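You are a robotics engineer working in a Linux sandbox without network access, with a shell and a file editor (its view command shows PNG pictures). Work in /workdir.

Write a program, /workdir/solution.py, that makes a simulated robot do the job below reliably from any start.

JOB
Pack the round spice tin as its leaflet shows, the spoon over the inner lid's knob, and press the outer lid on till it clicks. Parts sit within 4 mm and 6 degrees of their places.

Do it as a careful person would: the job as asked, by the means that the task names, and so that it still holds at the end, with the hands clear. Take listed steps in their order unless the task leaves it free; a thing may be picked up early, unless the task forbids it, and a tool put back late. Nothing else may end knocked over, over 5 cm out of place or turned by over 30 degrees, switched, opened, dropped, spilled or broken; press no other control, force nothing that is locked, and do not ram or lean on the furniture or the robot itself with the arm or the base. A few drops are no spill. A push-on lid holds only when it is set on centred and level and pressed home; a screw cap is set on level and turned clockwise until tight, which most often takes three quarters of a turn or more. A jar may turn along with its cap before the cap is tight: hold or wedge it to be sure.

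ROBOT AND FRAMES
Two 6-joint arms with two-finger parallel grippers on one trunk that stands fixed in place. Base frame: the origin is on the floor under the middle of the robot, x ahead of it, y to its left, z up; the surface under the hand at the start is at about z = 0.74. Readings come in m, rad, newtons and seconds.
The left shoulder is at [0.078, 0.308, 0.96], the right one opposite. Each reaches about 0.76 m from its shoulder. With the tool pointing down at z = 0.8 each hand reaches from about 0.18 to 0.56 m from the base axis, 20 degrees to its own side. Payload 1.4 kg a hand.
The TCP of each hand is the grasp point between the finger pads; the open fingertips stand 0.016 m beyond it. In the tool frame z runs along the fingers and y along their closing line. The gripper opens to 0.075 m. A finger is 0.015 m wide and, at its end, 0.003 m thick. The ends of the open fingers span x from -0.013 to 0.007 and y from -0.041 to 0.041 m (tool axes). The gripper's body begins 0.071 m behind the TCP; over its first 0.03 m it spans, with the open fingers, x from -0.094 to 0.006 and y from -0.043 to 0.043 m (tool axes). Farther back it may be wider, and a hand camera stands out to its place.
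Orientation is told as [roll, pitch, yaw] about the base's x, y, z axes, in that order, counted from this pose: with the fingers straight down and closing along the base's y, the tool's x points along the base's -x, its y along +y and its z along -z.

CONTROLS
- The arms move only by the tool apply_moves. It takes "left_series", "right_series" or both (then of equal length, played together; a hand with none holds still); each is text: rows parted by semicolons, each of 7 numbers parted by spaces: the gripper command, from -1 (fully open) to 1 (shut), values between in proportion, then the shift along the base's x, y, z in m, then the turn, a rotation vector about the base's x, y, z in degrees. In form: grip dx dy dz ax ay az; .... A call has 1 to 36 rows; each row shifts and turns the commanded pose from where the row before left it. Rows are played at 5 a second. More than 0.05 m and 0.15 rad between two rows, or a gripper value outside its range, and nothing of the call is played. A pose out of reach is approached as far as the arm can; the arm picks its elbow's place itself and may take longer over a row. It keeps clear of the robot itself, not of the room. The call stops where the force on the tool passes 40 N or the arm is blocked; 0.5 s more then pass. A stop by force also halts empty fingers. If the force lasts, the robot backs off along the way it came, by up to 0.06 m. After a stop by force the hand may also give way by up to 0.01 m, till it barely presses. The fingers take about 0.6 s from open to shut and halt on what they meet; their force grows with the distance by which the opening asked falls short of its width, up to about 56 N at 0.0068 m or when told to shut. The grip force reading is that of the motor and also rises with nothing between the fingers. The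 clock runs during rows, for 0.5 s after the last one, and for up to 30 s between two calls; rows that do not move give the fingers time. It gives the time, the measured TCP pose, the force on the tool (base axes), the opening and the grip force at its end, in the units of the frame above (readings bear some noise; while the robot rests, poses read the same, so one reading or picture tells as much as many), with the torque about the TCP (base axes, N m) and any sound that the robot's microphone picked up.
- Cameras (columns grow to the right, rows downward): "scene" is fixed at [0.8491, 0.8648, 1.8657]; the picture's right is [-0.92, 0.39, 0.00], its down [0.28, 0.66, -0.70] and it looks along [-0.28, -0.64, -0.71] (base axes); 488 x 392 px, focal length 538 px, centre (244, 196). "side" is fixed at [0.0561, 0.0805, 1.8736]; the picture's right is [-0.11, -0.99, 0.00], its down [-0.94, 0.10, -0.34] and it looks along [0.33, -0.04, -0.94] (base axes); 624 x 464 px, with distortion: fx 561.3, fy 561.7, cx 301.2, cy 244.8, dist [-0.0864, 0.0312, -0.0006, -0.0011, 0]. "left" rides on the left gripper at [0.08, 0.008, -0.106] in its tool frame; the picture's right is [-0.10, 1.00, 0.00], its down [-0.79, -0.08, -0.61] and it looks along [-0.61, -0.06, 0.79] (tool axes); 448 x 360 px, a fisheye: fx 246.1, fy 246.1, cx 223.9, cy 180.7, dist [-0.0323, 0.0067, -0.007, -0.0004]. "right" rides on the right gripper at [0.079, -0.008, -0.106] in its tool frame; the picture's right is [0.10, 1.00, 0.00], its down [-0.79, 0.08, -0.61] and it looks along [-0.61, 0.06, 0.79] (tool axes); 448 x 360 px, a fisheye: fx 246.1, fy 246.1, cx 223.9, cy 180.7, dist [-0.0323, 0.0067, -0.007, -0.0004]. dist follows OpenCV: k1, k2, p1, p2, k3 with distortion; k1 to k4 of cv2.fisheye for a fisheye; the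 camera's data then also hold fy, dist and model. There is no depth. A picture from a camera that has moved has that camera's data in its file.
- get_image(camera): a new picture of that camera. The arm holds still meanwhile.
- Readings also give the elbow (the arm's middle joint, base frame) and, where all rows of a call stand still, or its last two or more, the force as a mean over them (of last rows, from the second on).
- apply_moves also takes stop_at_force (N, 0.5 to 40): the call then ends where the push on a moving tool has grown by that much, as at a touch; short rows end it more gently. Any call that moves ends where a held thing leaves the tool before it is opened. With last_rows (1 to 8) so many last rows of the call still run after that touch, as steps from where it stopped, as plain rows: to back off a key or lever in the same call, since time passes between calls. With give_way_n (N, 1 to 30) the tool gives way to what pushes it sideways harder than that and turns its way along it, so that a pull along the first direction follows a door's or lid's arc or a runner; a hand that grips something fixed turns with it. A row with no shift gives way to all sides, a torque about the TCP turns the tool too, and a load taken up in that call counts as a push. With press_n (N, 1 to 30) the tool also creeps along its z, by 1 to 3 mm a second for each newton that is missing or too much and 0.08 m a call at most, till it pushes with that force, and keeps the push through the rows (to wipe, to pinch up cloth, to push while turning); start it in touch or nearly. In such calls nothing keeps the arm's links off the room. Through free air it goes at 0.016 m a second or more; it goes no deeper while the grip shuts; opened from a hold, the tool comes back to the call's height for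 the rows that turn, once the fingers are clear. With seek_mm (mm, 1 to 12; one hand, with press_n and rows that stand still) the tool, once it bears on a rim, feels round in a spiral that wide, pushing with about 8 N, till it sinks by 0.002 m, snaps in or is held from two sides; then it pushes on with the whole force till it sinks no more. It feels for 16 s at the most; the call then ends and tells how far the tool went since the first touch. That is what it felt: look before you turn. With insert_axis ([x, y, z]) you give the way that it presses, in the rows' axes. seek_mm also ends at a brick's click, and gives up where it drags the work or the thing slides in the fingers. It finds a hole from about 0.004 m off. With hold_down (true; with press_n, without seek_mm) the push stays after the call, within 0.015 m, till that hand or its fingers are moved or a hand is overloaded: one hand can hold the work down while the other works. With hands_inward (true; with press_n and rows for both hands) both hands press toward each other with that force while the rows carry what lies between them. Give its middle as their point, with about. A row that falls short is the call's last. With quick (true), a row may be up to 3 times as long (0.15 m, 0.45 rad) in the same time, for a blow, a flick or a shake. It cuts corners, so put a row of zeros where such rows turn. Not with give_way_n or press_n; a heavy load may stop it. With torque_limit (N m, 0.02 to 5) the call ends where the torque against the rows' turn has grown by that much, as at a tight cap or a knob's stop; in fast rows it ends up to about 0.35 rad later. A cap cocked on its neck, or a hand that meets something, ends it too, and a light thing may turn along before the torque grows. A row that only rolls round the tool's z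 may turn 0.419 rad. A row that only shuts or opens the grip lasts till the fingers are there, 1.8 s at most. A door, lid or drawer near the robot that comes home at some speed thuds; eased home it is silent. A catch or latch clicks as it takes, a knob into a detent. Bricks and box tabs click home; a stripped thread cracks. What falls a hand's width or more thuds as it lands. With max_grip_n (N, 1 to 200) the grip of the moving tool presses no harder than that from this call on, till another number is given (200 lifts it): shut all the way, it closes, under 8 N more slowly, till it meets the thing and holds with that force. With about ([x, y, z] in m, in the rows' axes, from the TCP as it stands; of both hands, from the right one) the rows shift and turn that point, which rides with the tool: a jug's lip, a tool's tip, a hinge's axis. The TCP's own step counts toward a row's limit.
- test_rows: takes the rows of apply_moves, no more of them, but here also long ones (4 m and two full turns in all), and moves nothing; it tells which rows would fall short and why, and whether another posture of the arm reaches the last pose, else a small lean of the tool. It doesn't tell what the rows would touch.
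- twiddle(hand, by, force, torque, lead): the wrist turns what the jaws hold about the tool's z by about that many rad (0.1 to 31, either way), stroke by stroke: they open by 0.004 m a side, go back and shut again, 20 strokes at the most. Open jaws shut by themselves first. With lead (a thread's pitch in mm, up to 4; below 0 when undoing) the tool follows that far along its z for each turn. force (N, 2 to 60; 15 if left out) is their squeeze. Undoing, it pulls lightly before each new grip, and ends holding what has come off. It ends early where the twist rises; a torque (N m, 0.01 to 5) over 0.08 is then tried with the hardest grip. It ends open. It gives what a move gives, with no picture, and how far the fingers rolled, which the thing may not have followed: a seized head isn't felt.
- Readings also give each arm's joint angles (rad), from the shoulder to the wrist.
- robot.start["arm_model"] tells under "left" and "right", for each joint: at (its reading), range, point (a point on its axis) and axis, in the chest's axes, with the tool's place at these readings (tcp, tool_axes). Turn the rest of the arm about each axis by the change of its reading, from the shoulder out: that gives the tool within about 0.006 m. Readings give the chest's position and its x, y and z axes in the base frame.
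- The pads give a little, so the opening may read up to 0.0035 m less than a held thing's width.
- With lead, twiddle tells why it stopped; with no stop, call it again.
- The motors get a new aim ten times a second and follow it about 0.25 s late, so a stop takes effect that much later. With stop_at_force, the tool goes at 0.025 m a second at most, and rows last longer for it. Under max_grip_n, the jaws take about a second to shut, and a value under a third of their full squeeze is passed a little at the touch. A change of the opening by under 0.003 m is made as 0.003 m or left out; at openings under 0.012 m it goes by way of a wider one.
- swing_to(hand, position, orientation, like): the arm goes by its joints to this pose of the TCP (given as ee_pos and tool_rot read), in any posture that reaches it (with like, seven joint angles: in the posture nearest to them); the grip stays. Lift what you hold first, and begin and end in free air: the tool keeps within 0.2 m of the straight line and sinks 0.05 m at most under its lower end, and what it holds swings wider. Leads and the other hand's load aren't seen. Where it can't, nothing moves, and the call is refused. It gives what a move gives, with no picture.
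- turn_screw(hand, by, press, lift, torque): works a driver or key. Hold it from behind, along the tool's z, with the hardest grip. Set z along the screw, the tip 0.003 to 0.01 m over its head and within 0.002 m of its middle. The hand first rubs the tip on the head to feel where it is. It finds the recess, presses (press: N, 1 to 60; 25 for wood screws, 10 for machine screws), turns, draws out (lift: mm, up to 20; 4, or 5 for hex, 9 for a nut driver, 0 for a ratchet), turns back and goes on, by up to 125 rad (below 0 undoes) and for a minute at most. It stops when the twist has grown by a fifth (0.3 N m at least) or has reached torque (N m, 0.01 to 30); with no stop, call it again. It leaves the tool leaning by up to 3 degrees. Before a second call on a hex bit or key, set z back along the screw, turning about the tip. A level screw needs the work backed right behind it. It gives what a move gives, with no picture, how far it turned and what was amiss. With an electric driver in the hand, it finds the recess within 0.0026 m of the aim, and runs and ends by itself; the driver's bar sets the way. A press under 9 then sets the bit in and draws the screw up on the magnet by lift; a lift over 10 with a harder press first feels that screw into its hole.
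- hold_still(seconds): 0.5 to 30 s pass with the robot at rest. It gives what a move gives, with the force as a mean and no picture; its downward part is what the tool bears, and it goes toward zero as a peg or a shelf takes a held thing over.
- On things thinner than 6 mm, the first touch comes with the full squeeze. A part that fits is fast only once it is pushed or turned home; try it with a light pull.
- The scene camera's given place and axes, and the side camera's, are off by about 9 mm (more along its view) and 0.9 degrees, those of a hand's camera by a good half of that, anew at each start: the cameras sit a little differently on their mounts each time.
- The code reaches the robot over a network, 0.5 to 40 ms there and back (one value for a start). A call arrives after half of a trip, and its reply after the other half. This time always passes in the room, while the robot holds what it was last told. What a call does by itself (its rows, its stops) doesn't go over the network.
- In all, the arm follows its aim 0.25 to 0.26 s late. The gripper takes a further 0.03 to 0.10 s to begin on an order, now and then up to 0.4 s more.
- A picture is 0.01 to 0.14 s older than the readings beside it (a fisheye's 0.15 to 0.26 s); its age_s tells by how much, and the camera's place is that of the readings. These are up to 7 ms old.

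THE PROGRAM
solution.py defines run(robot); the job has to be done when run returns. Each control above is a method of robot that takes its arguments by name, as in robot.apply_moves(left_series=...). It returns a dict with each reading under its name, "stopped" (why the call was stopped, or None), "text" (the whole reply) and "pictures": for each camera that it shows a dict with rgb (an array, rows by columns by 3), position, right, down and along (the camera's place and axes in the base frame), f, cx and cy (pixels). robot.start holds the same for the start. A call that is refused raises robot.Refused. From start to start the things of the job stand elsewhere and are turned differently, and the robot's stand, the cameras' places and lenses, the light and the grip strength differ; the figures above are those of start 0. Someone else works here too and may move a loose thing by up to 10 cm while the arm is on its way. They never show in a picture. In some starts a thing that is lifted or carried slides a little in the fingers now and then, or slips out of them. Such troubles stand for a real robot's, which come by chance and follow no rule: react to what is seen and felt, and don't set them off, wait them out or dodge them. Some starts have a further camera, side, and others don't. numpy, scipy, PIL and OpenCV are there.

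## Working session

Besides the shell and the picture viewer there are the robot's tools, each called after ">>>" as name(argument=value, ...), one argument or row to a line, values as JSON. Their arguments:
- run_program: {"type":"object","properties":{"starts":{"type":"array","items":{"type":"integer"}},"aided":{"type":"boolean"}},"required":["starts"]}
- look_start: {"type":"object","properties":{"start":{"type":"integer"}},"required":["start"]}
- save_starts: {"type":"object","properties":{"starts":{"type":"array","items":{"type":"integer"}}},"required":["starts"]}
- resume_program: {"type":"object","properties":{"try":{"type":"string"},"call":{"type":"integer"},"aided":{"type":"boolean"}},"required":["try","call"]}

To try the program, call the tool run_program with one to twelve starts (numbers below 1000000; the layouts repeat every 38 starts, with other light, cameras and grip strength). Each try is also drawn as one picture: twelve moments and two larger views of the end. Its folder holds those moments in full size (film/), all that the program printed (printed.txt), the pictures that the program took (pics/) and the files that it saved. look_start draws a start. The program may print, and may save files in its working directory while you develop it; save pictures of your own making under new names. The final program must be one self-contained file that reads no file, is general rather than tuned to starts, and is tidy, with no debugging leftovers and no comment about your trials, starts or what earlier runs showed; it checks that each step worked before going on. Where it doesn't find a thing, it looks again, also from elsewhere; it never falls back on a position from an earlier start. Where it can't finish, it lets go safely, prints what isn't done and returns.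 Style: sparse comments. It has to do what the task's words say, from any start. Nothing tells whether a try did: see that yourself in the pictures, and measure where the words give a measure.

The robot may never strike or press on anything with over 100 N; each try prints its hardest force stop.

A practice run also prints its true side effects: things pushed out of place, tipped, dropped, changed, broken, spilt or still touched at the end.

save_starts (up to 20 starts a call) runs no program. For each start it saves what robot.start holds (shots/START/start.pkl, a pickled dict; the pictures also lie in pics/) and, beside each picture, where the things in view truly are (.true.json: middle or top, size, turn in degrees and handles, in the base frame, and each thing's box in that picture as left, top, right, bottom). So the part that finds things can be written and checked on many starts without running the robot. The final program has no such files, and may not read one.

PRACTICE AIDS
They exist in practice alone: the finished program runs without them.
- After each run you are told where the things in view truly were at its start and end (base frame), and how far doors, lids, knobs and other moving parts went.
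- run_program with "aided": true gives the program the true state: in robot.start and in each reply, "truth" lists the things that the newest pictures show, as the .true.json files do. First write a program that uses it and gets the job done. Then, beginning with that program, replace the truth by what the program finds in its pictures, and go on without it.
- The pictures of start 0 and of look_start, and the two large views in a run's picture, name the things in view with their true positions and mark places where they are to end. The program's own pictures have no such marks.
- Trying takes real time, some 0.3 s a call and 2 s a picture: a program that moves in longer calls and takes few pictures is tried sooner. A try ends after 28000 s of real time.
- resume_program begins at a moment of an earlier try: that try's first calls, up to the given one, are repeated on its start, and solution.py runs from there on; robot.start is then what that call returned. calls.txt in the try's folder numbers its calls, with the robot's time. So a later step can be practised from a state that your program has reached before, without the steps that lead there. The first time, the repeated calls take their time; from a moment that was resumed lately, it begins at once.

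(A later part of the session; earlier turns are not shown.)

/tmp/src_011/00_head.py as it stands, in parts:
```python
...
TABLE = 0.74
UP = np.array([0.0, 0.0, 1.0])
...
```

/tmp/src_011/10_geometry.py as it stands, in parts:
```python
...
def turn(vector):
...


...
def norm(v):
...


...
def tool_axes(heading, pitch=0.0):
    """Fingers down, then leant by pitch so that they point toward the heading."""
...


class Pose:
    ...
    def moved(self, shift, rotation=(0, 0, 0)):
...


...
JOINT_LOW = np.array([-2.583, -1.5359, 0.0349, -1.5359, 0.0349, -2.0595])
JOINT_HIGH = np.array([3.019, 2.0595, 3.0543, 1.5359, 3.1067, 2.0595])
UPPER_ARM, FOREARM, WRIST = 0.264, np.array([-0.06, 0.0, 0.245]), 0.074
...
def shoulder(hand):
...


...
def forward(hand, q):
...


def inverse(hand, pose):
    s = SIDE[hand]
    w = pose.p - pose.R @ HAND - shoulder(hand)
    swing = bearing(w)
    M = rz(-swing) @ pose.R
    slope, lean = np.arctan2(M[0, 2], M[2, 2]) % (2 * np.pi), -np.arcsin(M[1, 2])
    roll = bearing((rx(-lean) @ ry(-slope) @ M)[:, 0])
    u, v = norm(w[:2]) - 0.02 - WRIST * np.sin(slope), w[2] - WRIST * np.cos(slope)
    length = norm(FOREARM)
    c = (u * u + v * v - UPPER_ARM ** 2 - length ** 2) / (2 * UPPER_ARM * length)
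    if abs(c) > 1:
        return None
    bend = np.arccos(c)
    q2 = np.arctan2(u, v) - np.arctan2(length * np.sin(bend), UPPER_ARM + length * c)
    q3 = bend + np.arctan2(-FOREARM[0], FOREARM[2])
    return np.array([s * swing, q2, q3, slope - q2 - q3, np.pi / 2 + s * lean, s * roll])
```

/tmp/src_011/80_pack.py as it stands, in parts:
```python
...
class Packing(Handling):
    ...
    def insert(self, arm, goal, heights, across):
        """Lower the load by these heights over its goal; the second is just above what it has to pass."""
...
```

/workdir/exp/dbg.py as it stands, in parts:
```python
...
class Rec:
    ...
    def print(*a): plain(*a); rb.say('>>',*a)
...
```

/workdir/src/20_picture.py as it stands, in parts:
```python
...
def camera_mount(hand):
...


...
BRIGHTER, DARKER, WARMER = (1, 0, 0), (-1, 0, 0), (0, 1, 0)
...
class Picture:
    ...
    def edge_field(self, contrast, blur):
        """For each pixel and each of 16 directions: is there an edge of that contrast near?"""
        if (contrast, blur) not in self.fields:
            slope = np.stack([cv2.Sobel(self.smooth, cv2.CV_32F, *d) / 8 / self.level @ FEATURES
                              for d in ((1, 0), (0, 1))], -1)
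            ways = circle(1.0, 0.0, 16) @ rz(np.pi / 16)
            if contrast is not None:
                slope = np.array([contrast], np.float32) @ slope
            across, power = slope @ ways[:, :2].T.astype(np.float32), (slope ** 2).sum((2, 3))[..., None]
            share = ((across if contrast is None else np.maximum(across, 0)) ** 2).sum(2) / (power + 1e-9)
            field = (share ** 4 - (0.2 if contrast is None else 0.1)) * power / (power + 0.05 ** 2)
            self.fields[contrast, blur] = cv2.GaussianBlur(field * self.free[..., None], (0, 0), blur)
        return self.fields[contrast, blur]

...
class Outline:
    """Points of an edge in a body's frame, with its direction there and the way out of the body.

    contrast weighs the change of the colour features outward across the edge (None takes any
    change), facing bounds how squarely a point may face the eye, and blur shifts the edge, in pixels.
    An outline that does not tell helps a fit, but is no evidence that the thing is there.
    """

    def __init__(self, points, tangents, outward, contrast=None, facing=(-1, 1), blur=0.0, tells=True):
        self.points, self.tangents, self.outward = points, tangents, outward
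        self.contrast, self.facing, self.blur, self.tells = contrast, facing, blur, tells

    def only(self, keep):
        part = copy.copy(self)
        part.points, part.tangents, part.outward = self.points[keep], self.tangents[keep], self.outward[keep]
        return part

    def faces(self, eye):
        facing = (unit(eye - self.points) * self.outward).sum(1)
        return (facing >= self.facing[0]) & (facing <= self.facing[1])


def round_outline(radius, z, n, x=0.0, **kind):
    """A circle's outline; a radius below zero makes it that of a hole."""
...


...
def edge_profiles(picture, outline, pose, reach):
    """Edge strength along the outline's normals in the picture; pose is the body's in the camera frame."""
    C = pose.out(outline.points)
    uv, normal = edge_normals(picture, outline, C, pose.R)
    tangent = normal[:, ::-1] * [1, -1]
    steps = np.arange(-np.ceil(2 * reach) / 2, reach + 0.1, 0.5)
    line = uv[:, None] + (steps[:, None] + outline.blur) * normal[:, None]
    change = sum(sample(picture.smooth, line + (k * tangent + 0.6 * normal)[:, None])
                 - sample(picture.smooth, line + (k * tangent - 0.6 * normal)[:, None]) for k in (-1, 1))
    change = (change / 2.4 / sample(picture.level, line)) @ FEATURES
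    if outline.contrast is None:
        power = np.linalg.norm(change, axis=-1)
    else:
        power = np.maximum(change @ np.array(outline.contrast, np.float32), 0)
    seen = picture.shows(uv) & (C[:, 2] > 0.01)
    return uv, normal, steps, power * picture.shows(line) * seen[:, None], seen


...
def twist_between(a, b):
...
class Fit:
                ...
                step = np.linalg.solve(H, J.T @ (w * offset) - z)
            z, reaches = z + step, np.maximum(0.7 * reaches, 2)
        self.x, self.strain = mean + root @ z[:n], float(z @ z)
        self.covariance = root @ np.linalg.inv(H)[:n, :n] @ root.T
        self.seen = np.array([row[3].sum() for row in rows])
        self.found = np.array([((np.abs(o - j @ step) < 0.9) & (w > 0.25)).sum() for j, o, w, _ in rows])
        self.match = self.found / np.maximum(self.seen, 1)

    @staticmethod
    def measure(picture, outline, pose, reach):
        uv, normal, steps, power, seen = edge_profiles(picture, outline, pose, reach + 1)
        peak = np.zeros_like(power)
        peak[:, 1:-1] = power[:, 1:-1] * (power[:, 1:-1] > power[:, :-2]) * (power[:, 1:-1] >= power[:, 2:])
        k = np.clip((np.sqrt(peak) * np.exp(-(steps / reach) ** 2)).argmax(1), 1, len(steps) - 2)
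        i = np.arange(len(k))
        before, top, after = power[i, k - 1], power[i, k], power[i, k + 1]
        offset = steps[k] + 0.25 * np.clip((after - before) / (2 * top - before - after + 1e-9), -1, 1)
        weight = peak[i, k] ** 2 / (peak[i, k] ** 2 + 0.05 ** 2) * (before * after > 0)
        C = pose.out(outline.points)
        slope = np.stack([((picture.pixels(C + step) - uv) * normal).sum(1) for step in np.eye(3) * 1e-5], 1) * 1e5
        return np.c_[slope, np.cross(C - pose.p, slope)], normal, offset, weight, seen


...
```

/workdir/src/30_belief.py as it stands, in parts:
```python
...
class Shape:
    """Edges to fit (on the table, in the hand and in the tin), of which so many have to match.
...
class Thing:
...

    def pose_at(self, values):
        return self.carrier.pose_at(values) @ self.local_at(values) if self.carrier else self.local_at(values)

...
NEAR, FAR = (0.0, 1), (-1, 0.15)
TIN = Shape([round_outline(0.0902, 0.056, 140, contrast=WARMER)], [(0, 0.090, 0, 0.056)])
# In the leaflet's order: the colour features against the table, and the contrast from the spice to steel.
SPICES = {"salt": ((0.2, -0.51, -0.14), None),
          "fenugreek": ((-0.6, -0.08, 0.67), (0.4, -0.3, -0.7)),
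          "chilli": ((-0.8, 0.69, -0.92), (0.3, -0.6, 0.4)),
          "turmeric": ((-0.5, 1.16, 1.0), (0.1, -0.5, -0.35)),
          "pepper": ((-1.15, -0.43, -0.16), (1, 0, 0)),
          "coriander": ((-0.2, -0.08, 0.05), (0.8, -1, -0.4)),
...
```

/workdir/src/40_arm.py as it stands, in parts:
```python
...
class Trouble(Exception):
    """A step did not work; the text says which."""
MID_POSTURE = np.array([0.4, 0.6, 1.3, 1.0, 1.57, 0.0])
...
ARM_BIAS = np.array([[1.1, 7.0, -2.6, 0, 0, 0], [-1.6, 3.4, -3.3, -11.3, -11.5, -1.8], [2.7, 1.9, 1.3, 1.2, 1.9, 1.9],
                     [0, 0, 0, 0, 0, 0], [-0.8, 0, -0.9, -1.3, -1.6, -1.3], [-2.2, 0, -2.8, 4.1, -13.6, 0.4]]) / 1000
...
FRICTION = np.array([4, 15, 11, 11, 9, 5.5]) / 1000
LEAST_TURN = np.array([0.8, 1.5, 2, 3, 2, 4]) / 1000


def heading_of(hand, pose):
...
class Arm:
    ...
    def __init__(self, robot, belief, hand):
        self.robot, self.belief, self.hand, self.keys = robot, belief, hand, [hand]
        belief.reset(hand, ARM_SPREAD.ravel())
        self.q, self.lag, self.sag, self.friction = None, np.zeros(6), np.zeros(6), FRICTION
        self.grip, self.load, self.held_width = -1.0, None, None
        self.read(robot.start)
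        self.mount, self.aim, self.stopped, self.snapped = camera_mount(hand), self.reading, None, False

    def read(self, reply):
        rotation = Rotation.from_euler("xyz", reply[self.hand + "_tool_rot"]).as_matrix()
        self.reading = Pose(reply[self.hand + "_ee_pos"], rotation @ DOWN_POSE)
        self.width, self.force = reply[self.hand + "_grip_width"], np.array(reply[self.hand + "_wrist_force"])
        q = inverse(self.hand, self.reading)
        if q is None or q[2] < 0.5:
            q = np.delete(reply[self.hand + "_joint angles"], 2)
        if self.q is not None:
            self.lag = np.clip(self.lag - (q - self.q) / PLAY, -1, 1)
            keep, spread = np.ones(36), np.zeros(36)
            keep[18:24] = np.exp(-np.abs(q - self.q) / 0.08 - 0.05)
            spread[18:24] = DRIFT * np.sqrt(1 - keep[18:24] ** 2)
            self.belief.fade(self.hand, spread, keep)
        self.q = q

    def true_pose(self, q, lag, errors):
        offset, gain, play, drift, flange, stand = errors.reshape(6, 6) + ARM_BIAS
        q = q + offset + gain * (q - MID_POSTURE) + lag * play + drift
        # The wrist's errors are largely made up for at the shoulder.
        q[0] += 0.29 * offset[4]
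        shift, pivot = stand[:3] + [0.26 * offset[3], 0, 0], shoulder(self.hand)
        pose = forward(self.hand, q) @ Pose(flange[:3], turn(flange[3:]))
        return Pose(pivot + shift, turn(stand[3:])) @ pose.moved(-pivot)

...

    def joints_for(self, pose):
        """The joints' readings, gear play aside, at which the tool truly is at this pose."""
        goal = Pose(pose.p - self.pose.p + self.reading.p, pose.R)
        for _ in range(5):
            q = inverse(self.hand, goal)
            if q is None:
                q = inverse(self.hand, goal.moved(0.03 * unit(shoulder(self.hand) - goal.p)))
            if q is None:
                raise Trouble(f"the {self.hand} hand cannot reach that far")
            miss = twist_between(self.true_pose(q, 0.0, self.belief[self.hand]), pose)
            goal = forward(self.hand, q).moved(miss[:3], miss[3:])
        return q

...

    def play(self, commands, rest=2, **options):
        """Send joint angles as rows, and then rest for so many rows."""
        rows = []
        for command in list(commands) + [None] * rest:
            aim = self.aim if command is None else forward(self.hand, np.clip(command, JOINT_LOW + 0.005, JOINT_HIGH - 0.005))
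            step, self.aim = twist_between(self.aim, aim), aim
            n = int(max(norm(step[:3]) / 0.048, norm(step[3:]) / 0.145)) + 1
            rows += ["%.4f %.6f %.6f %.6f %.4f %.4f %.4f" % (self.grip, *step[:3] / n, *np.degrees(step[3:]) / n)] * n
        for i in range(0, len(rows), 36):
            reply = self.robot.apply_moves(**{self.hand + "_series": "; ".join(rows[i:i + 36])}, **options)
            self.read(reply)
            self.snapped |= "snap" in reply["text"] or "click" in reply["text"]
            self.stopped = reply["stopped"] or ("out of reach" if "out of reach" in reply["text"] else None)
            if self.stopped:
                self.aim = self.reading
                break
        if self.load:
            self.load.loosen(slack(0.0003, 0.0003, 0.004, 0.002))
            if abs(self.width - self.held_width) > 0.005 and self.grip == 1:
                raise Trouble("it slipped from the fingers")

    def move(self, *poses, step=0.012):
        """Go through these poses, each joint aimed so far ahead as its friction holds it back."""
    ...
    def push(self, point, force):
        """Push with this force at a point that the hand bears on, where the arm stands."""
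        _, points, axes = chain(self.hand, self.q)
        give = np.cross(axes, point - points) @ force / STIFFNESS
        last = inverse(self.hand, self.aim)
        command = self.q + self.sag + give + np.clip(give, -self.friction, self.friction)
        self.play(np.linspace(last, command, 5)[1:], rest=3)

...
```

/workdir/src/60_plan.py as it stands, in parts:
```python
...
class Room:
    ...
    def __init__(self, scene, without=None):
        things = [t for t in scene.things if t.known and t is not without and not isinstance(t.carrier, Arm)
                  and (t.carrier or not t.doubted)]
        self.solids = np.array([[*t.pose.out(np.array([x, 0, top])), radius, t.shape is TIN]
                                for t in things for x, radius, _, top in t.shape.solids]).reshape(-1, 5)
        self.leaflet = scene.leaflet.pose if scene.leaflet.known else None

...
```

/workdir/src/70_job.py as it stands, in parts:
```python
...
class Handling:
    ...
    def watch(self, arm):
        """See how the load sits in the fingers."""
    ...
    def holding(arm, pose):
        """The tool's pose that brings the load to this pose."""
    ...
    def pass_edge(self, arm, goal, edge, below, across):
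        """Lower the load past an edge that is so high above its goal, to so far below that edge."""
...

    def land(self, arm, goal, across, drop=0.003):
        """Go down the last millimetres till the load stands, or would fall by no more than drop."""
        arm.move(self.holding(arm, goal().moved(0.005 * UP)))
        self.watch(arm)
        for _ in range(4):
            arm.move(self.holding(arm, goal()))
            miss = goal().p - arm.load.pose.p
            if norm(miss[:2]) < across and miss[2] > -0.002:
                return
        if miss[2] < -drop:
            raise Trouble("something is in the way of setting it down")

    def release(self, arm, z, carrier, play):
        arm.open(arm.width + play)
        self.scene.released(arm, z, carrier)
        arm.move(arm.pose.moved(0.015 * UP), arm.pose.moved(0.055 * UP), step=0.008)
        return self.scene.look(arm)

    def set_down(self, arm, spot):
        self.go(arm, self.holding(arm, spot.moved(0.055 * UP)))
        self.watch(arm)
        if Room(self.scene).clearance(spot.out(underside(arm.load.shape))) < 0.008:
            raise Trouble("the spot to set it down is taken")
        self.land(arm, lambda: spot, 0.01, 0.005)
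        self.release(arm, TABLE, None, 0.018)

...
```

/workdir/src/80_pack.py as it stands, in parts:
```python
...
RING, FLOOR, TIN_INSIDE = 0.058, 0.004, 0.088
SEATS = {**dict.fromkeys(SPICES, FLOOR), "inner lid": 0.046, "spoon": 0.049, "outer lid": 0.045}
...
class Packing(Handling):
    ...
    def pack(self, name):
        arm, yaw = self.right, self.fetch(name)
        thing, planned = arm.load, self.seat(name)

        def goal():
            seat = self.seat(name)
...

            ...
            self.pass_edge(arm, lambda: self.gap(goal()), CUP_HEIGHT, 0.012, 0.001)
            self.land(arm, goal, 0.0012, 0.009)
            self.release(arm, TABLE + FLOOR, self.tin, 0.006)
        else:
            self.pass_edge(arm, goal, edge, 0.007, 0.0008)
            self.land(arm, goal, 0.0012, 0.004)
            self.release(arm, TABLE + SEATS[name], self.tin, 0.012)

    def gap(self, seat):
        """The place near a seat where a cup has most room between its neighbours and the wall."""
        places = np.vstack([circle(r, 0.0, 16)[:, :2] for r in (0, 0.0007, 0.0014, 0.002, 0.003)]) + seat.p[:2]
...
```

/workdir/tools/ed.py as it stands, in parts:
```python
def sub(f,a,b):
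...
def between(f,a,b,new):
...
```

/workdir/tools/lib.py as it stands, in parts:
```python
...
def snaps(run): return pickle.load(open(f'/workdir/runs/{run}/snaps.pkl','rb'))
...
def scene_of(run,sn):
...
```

```bash
cd /workdir && cat tools/ed.py && cat > /tmp/p.py <<'E'
import sys; sys.path.insert(0,'tools')
from ed import *
sub('src/10_geometry.py','''    c = (u * u + v * v - UPPER_ARM ** 2 - length ** 2) / (2 * UPPER_ARM * length)
    if abs(c) > 1:
        return None
''','''    c = np.clip((u * u + v * v - UPPER_ARM ** 2 - length ** 2) / (2 * UPPER_ARM * length), -1, 1)
''')
sub('src/10_geometry.py','''def inverse(hand, pose):
''','''def inverse(hand, pose):
    """The joints for a pose; the elbow is straight if that is out of reach."""
''')
A='src/40_arm.py'
sub(A,"if q is None or q[2] < 0.5:","if q[2] < 0.5:")
sub(A,'''        self.mount, self.aim, self.stopped, self.snapped = camera_mount(hand), self.reading, None, False
''','''        self.aim, self.command = self.reading, self.q
        self.mount, self.stopped, self.snapped = camera_mount(hand), None, False
''')
between(A,'    def true_pose(','    def pose_at(','''    @staticmethod
    def faults(errors):
        """The joints' offsets, gains and play, the flange's pose, and the stand's shift and turn."""
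        offset, gain, play, drift, flange, stand = errors.reshape(6, 6) + ARM_BIAS
        # The wrist's errors are largely made up for at the shoulder.
        offset = offset + drift + [0.29 * offset[4], 0, 0, 0, 0, 0]
        return offset, gain, play, flange, stand[:3] + [0.26 * (offset[3] - drift[3]), 0, 0], stand[3:]

    def true_pose(self, q, lag, errors):
        offset, gain, play, flange, shift, lean = self.faults(errors)
        pose = forward(self.hand, q + offset + gain * (q - MID_POSTURE) + lag * play) @ Pose(flange[:3], turn(flange[3:]))
        return Pose(shoulder(self.hand) + shift, turn(lean)) @ pose.moved(-shoulder(self.hand))

''')
between(A,'    def joints_for(','    def play(','''    def rough_joints(self, pose):
        offset, *_, shift, _ = self.faults(self.belief[self.hand])
        return inverse(self.hand, Pose(pose.p - shift, pose.R)) - offset

    def joints_for(self, pose):
        """The joints' readings, gear play aside, at which the tool truly is at this pose."""
        goal = pose
        for _ in range(3):
            miss = twist_between(self.true_pose(self.rough_joints(goal), 0.0, self.belief[self.hand]), pose)
            goal = goal.moved(miss[:3], miss[3:])
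        return self.rough_joints(goal)

    def strain(self, pose, margin=0.06):
        """How awkward a pose is for the joints; infinite if it is out of reach."""
        q = self.rough_joints(pose)
        play = np.r_[np.minimum(q - JOINT_LOW, JOINT_HIGH - q), (q[2] - 0.5) / 2]
        if play.min() < margin:
            return np.inf
        return float((np.maximum(0.25 - play, 0) ** 2).sum() / 0.01 + (q[5] / 1.5) ** 2 + ((q[4] - np.pi / 2) / 0.6) ** 2)

''')
between(A,'    def play(','        for i in range(0, len(rows), 36):','''    def play(self, commands, rest=3, **options):
        """Send joint angles as rows, and then rest for so many rows."""
        rows = []
        for command in np.clip(commands, JOINT_LOW + 0.005, JOINT_HIGH - 0.005) if len(commands) else ():
            steps = int(np.abs((command - self.command) / FASTEST).max()) + 1
            for q in np.linspace(self.command, command, steps + 1)[1:]:
                aim = forward(self.hand, q)
                step, self.aim, self.command = twist_between(self.aim, aim), aim, q
                n = int(max(norm(step[:3]) / 0.048, norm(step[3:]) / 0.145)) + 1
                rows += ["%.4f %.6f %.6f %.6f %.4f %.4f %.4f" % (self.grip, *step[:3] / n, *np.degrees(step[3:]) / n)] * n
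        rows += ["%.4f 0 0 0 0 0 0" % self.grip] * rest
''')
sub(A,"                self.aim = self.reading\n                break","                self.aim, self.command = self.reading, self.q\n                break")
sub(A,"""        last = inverse(self.hand, self.aim)
""","")
sub(A,"np.linspace(last, command, 5)[1:], rest=3)","np.linspace(self.command, command, 5)[1:])")
sub(A,"LEAST_TURN = np.array([0.8, 1.5, 2, 3, 2, 4]) / 1000\n","LEAST_TURN = np.array([0.8, 1.5, 2, 3, 2, 4]) / 1000\nFASTEST = np.array([0.12, 0.07, 0.11, 0.11, 0.14, 0.14])\n")
P='src/20_picture.py'
sub(P,"slope = np.array([contrast], np.float32) @ slope","slope = np.array(contrast, np.float32, ndmin=2) @ slope")
sub(P,"power = np.maximum(change @ np.array(outline.contrast, np.float32), 0)","power = np.maximum((change @ np.array(outline.contrast, np.float32, ndmin=2).T).max(-1), 0)")
sub(P,"""    contrast weighs the change of the colour features outward across the edge (None takes any
    change), facing bounds""","""    contrast weighs the change of the colour features outward across the edge (of several the strongest
    counts, None takes any change), facing bounds""")
sub('src/30_belief.py',"TIN = Shape([round_outline(0.0902, 0.056, 140, contrast=WARMER)]","TIN = Shape([round_outline(0.0902, 0.056, 140, contrast=(WARMER, (0.25, 0, 0)))]")
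E
python3 /tmp/p.py && export OMP_NUM_THREADS=1 OPENBLAS_NUM_THREADS=1 && cat tools/replay.py | head -60; python3 tools/show.py 013_start3:82,106,127,165
```

```text
def sub(f,a,b):
    f='/workdir/src/'+f if '/' not in f else f
    s=open(f).read(); assert s.count(a)==1,(f,s.count(a),a[:80]); open(f,'w').write(s.replace(a,b))
def between(f,a,b,new):
    f='/workdir/src/'+f if '/' not in f else f
    s=open(f).read(); assert s.count(a)==1,(f,s.count(a),a); i=s.index(a); j=s.index(b,i+1) if b else len(s); open(f,'w').write(s[:i]+new+s[j:])
"""replay.py [-v] [-p patch.py] runs : run the current perception over a logged run, errors against truth"""
from lib import *
import multiprocessing as mp
def replay(run,hook=None,upto=1e9):
    L=log(run); SN=snaps(run); at_call={s['call']:s for s in SN}; rb=Replay(reply(run,0)); S=Scene(rb); out=[]
    for h,a in S.arms.items(): a.mount=Pose(*SN[-1]['arms'][h]['mount'])
    for i,(n,k,r) in enumerate(L):
        if i>upto: break
        nxt=next((s for s in SN if s['call']>=i),None)
        if nxt is None: break
        if n=='apply_moves':
            h='left' if 'left_series' in k else 'right'; arm=S.arms[h]; arm.read(r); g=float(k[h+'_series'].split()[0]); arm.grip=g
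            if arm.load: arm.load.loosen(slack(0.0003,0.0003,0.004,0.002))
            if not arm.load and g>.99 and nxt['arms'][h]['load'] and S.get(nxt['target']):
                t=S.get(nxt['target']); grip=min(t.shape.grips,key=lambda x:abs(x.width-arm.width)); S.grasped(arm,t,grip)
            elif arm.load and g<.99:
                d=next((d for d in nxt['things'] if d['name']==nxt['target']),None); tin=bool(d and d['carrier']=='tin')
                if abs(L[i-1][2].get(h+'_grip_width',arm.held_width)-arm.held_width)>.005: t=arm.load; S.released(arm,TABLE,None); t.doubted=True
                else: S.released(arm,TABLE+(SEATS[nxt['target']] if tin else 0),S.tin if tin else None)
        elif i in at_call:
            sn=at_call[i]; arm=S.arms[sn['hand']]; rb.reply=reply(run,i); v=S.look(arm,'survey' in sn['tag'] or 'locate' in sn['tag'])
            if hook: hook(S,v,sn)
            T=sn['truth']
            if TRUE_NAME['tin'] not in T or not S.tin.known or 'survey' in sn['tag']: continue
            tin=true_pose('tin',T[TRUE_NAME['tin']]); H=rz(heading_of(arm.hand,arm.pose))
            for name in NAMES:
                t=S.spices.get(name) or next((x for x in S.things if x.name==name),None)
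                if not t or not t.known or TRUE_NAME[name] not in sn['fresh'] or t not in v.match: continue
                tp=true_pose(name,T[TRUE_NAME[name]]); e=(t.pose.p-S.tin.pose.p-tp.p+tin.p)@H*1000
                Z=t.pose.out(np.vstack([circle(r,z,24)+[x,0,0] for x,r,b,top in t.shape.solids for z in (b,top)])); lo=Z[:,2].min()-t.pose.p[2]; e[2]+=lo*1000; mid=(t.pose.R[:,2]*t.shape.height/2*[1,1,0])@H*1000*(name in SPICES); e+=mid
                where='held' if t is arm.load else 'packed' if t.carrier else 'table'
                if where=='held' and norm((tp.p-tin.p)[:2])>.08: where='lifted'
                out.append(dict(run=run,call=i,tag=sn['tag'],name=name,where=where,e=e,m=v.match[t],share=v.share[t],miss=v.misses(t),yaw=np.degrees(wrap(bearing(t.pose.R[:,0])-bearing(tp.R[:,0]))),tilt=T[TRUE_NAME[name]]['tilt'],z=(tp.p-tin.p)[2]*1000,etilt=np.degrees(np.arccos(min(1,t.pose.R[2,2]))),pitch=np.degrees(np.arccos(-arm.pose.R[2,2]))))
    return out
def report(O):
    for where in ('held','packed','table'):
        for name in NAMES:
            o=[x for x in O if x['name']==name and x['where']==where and x['share']>.3 and x['tilt']<10 and norm(x['e'])<20]
            if not o or where=='table' and name in list(SPICES)[2:]: continue
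            e=np.array([x['e'] for x in o]); print('%-6s %-9s n%3d mean'%(where,name,len(o)),e.mean(0),'sd',e.std(0),'max %.1f'%np.linalg.norm(e[:,:2],axis=1).max(),'m %.2f miss %d'%(np.mean([x['m'] for x in o]),sum(x['miss'] for x in o)),'tilt %.1f est %.1f'%(np.mean([x['tilt'] for x in o]),np.mean([x['etilt'] for x in o])) if where=='held' else '','yaw %.1f'%np.abs([x['yaw'] for x in o]).max() if name=='spoon' else '')
if __name__=='__main__':
    A=sys.argv[1:]
    if '-p' in A:
        import lib; i=A.index('-p'); exec(open(A[i+1]).read(),lib.__dict__); globals().update({k:v for k,v in lib.__dict__.items() if k[0]!='_'}); del A[i:i+2]
    runs=[os.path.basename(f) for a in A if a[0]!='-' for f in sorted(glob.glob('/workdir/runs/'+a))]
    cv2.setNumThreads(1)
    with mp.Pool(2) as p: O=sum(p.map(replay,runs,1),[])
    pickle.dump(O,open('/tmp/replay.pkl','wb')); report(O)
013_start3:82 tin 0.66/0.4 spoon 0.82/1.0 peppe 1.00/0.6 salt 0.94/1.0 chill 1.00/0.4 cumin 0.96/0.5 fenug 0.94/1.0 coria 0.52/1.0
013_start3:106 tin 0.73/0.5 inner 0.97/0.2 outer 1.00/0.7 salt 0.69/1.0 fenug 0.70/0.7
013_start3:127 tin 0.55/0.7 spoon 0.71/0.4 peppe 0.92/1.0 turme 0.96/0.5 chill 0.50/0.3 cumin 0.98/1.0 fenug 0.89/0.7 coria 0.69/1.0
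013_start3:165 tin 0.69/0.6 outer 0.88/0.3 spoon 0.89/1.0 peppe 1.00/1.0 turme 0.94/0.4 salt 0.95/0.4 chill 1.00/1.0 cumin 1.00/1.0 fenug 0.69/0.7 coria 0.62/1.0
```

```bash
cd /workdir && cat > /tmp/p.py <<'E'
import sys; sys.path.insert(0,'tools')
from ed import *
A='src/40_arm.py'
sub(A,'''        offset = offset + drift + [0.29 * offset[4], 0, 0, 0, 0, 0]
        return offset, gain, play, flange, stand[:3] + [0.26 * (offset[3] - drift[3]), 0, 0], stand[3:]
''','''        swing, shift = [0.29 * offset[4], 0, 0, 0, 0, 0], [0.26 * offset[3], 0, 0]
        return offset + drift + swing, gain, play, flange, stand[:3] + shift, stand[3:]
''')
J='src/70_job.py'
between(J,'    def land(','    def release(','''    def land(self, arm, goal, across, look=True):
        """Go down the last millimetres till the load stands; returns how far above its goal it stays."""
        if look:
            arm.move(self.holding(arm, goal().moved(0.005 * UP)))
            self.watch(arm)
        for _ in range(3):
            arm.move(self.holding(arm, goal()))
            miss = goal().p - arm.load.pose.p
            if norm(miss[:2]) < across and miss[2] > -0.002:
                break
        return -miss[2]

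''')
sub(J,"self.land(arm, lambda: spot, 0.01, 0.005)","self.land(arm, lambda: spot, 0.01)")
K='src/80_pack.py'
sub(K,'''            self.land(arm, goal, 0.0012, 0.009)
            self.release(arm, TABLE + FLOOR, self.tin, 0.006)
        else:
            self.pass_edge(arm, goal, edge, 0.007, 0.0008)
            self.land(arm, goal, 0.0012, 0.004)
            self.release(arm, TABLE + SEATS[name], self.tin, 0.012)
''','''        else:
            self.pass_edge(arm, goal, edge, 0.007, 0.0008)
        if self.land(arm, goal, 0.0012, look=name != "inner lid") > 0.007:
            raise Trouble("something is in the way of setting it down")
        self.release(arm, TABLE + SEATS[name], self.tin, 0.006 if name in SPICES else 0.012)
''')
sub('src/60_plan.py',"and (t.carrier or not t.doubted)]","and (t.carrier or t is scene.tin or not t.doubted)]")
E
python3 /tmp/p.py && python3 tools/build.py exp/dbg.py && cat > /tmp/t.py <<'E'
import sys; sys.path.insert(0,'/workdir/tools')
from lib import *
run='013_start17'; sn=[s for s in snaps(run) if s['call']==327][0]; S,arm=scene_of(run,sn)
for P in (Pose([.545,-.091,.859],tool_axes(-.1,.35)),Pose([.4,-.2,.80],tool_axes(.3,.1)),Pose([.3,0,.80],tool_axes(.9,.0))):
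    q=arm.joints_for(P); print(q,arm.rough_joints(P)-q,twist_between(arm.true_pose(q,0,S.belief['right']),P)*1000,arm.strain(P))
E
python3 /tmp/t.py
```

```text
[0.41 1.11 0.61 1.17 1.73 0.5 ] [ 0.   -0.01 -0.    0.    0.01 -0.  ] [-0.  0. -0.  0.  0.  0.] inf
[ 0.28  0.63  1.73  0.75  1.56 -0.  ] [ 0.   -0.02 -0.   -0.    0.01 -0.  ] [ 0.  0. -0.  0.  0.  0.] 1.2906675241765386e-05
[ 0.87  0.8   1.43  0.97  1.55 -0.01] [ 0.   -0.01  0.   -0.    0.02  0.  ] [ 0. -0. -0.  0.  0.  0.] 8.321901266481973e-05
```

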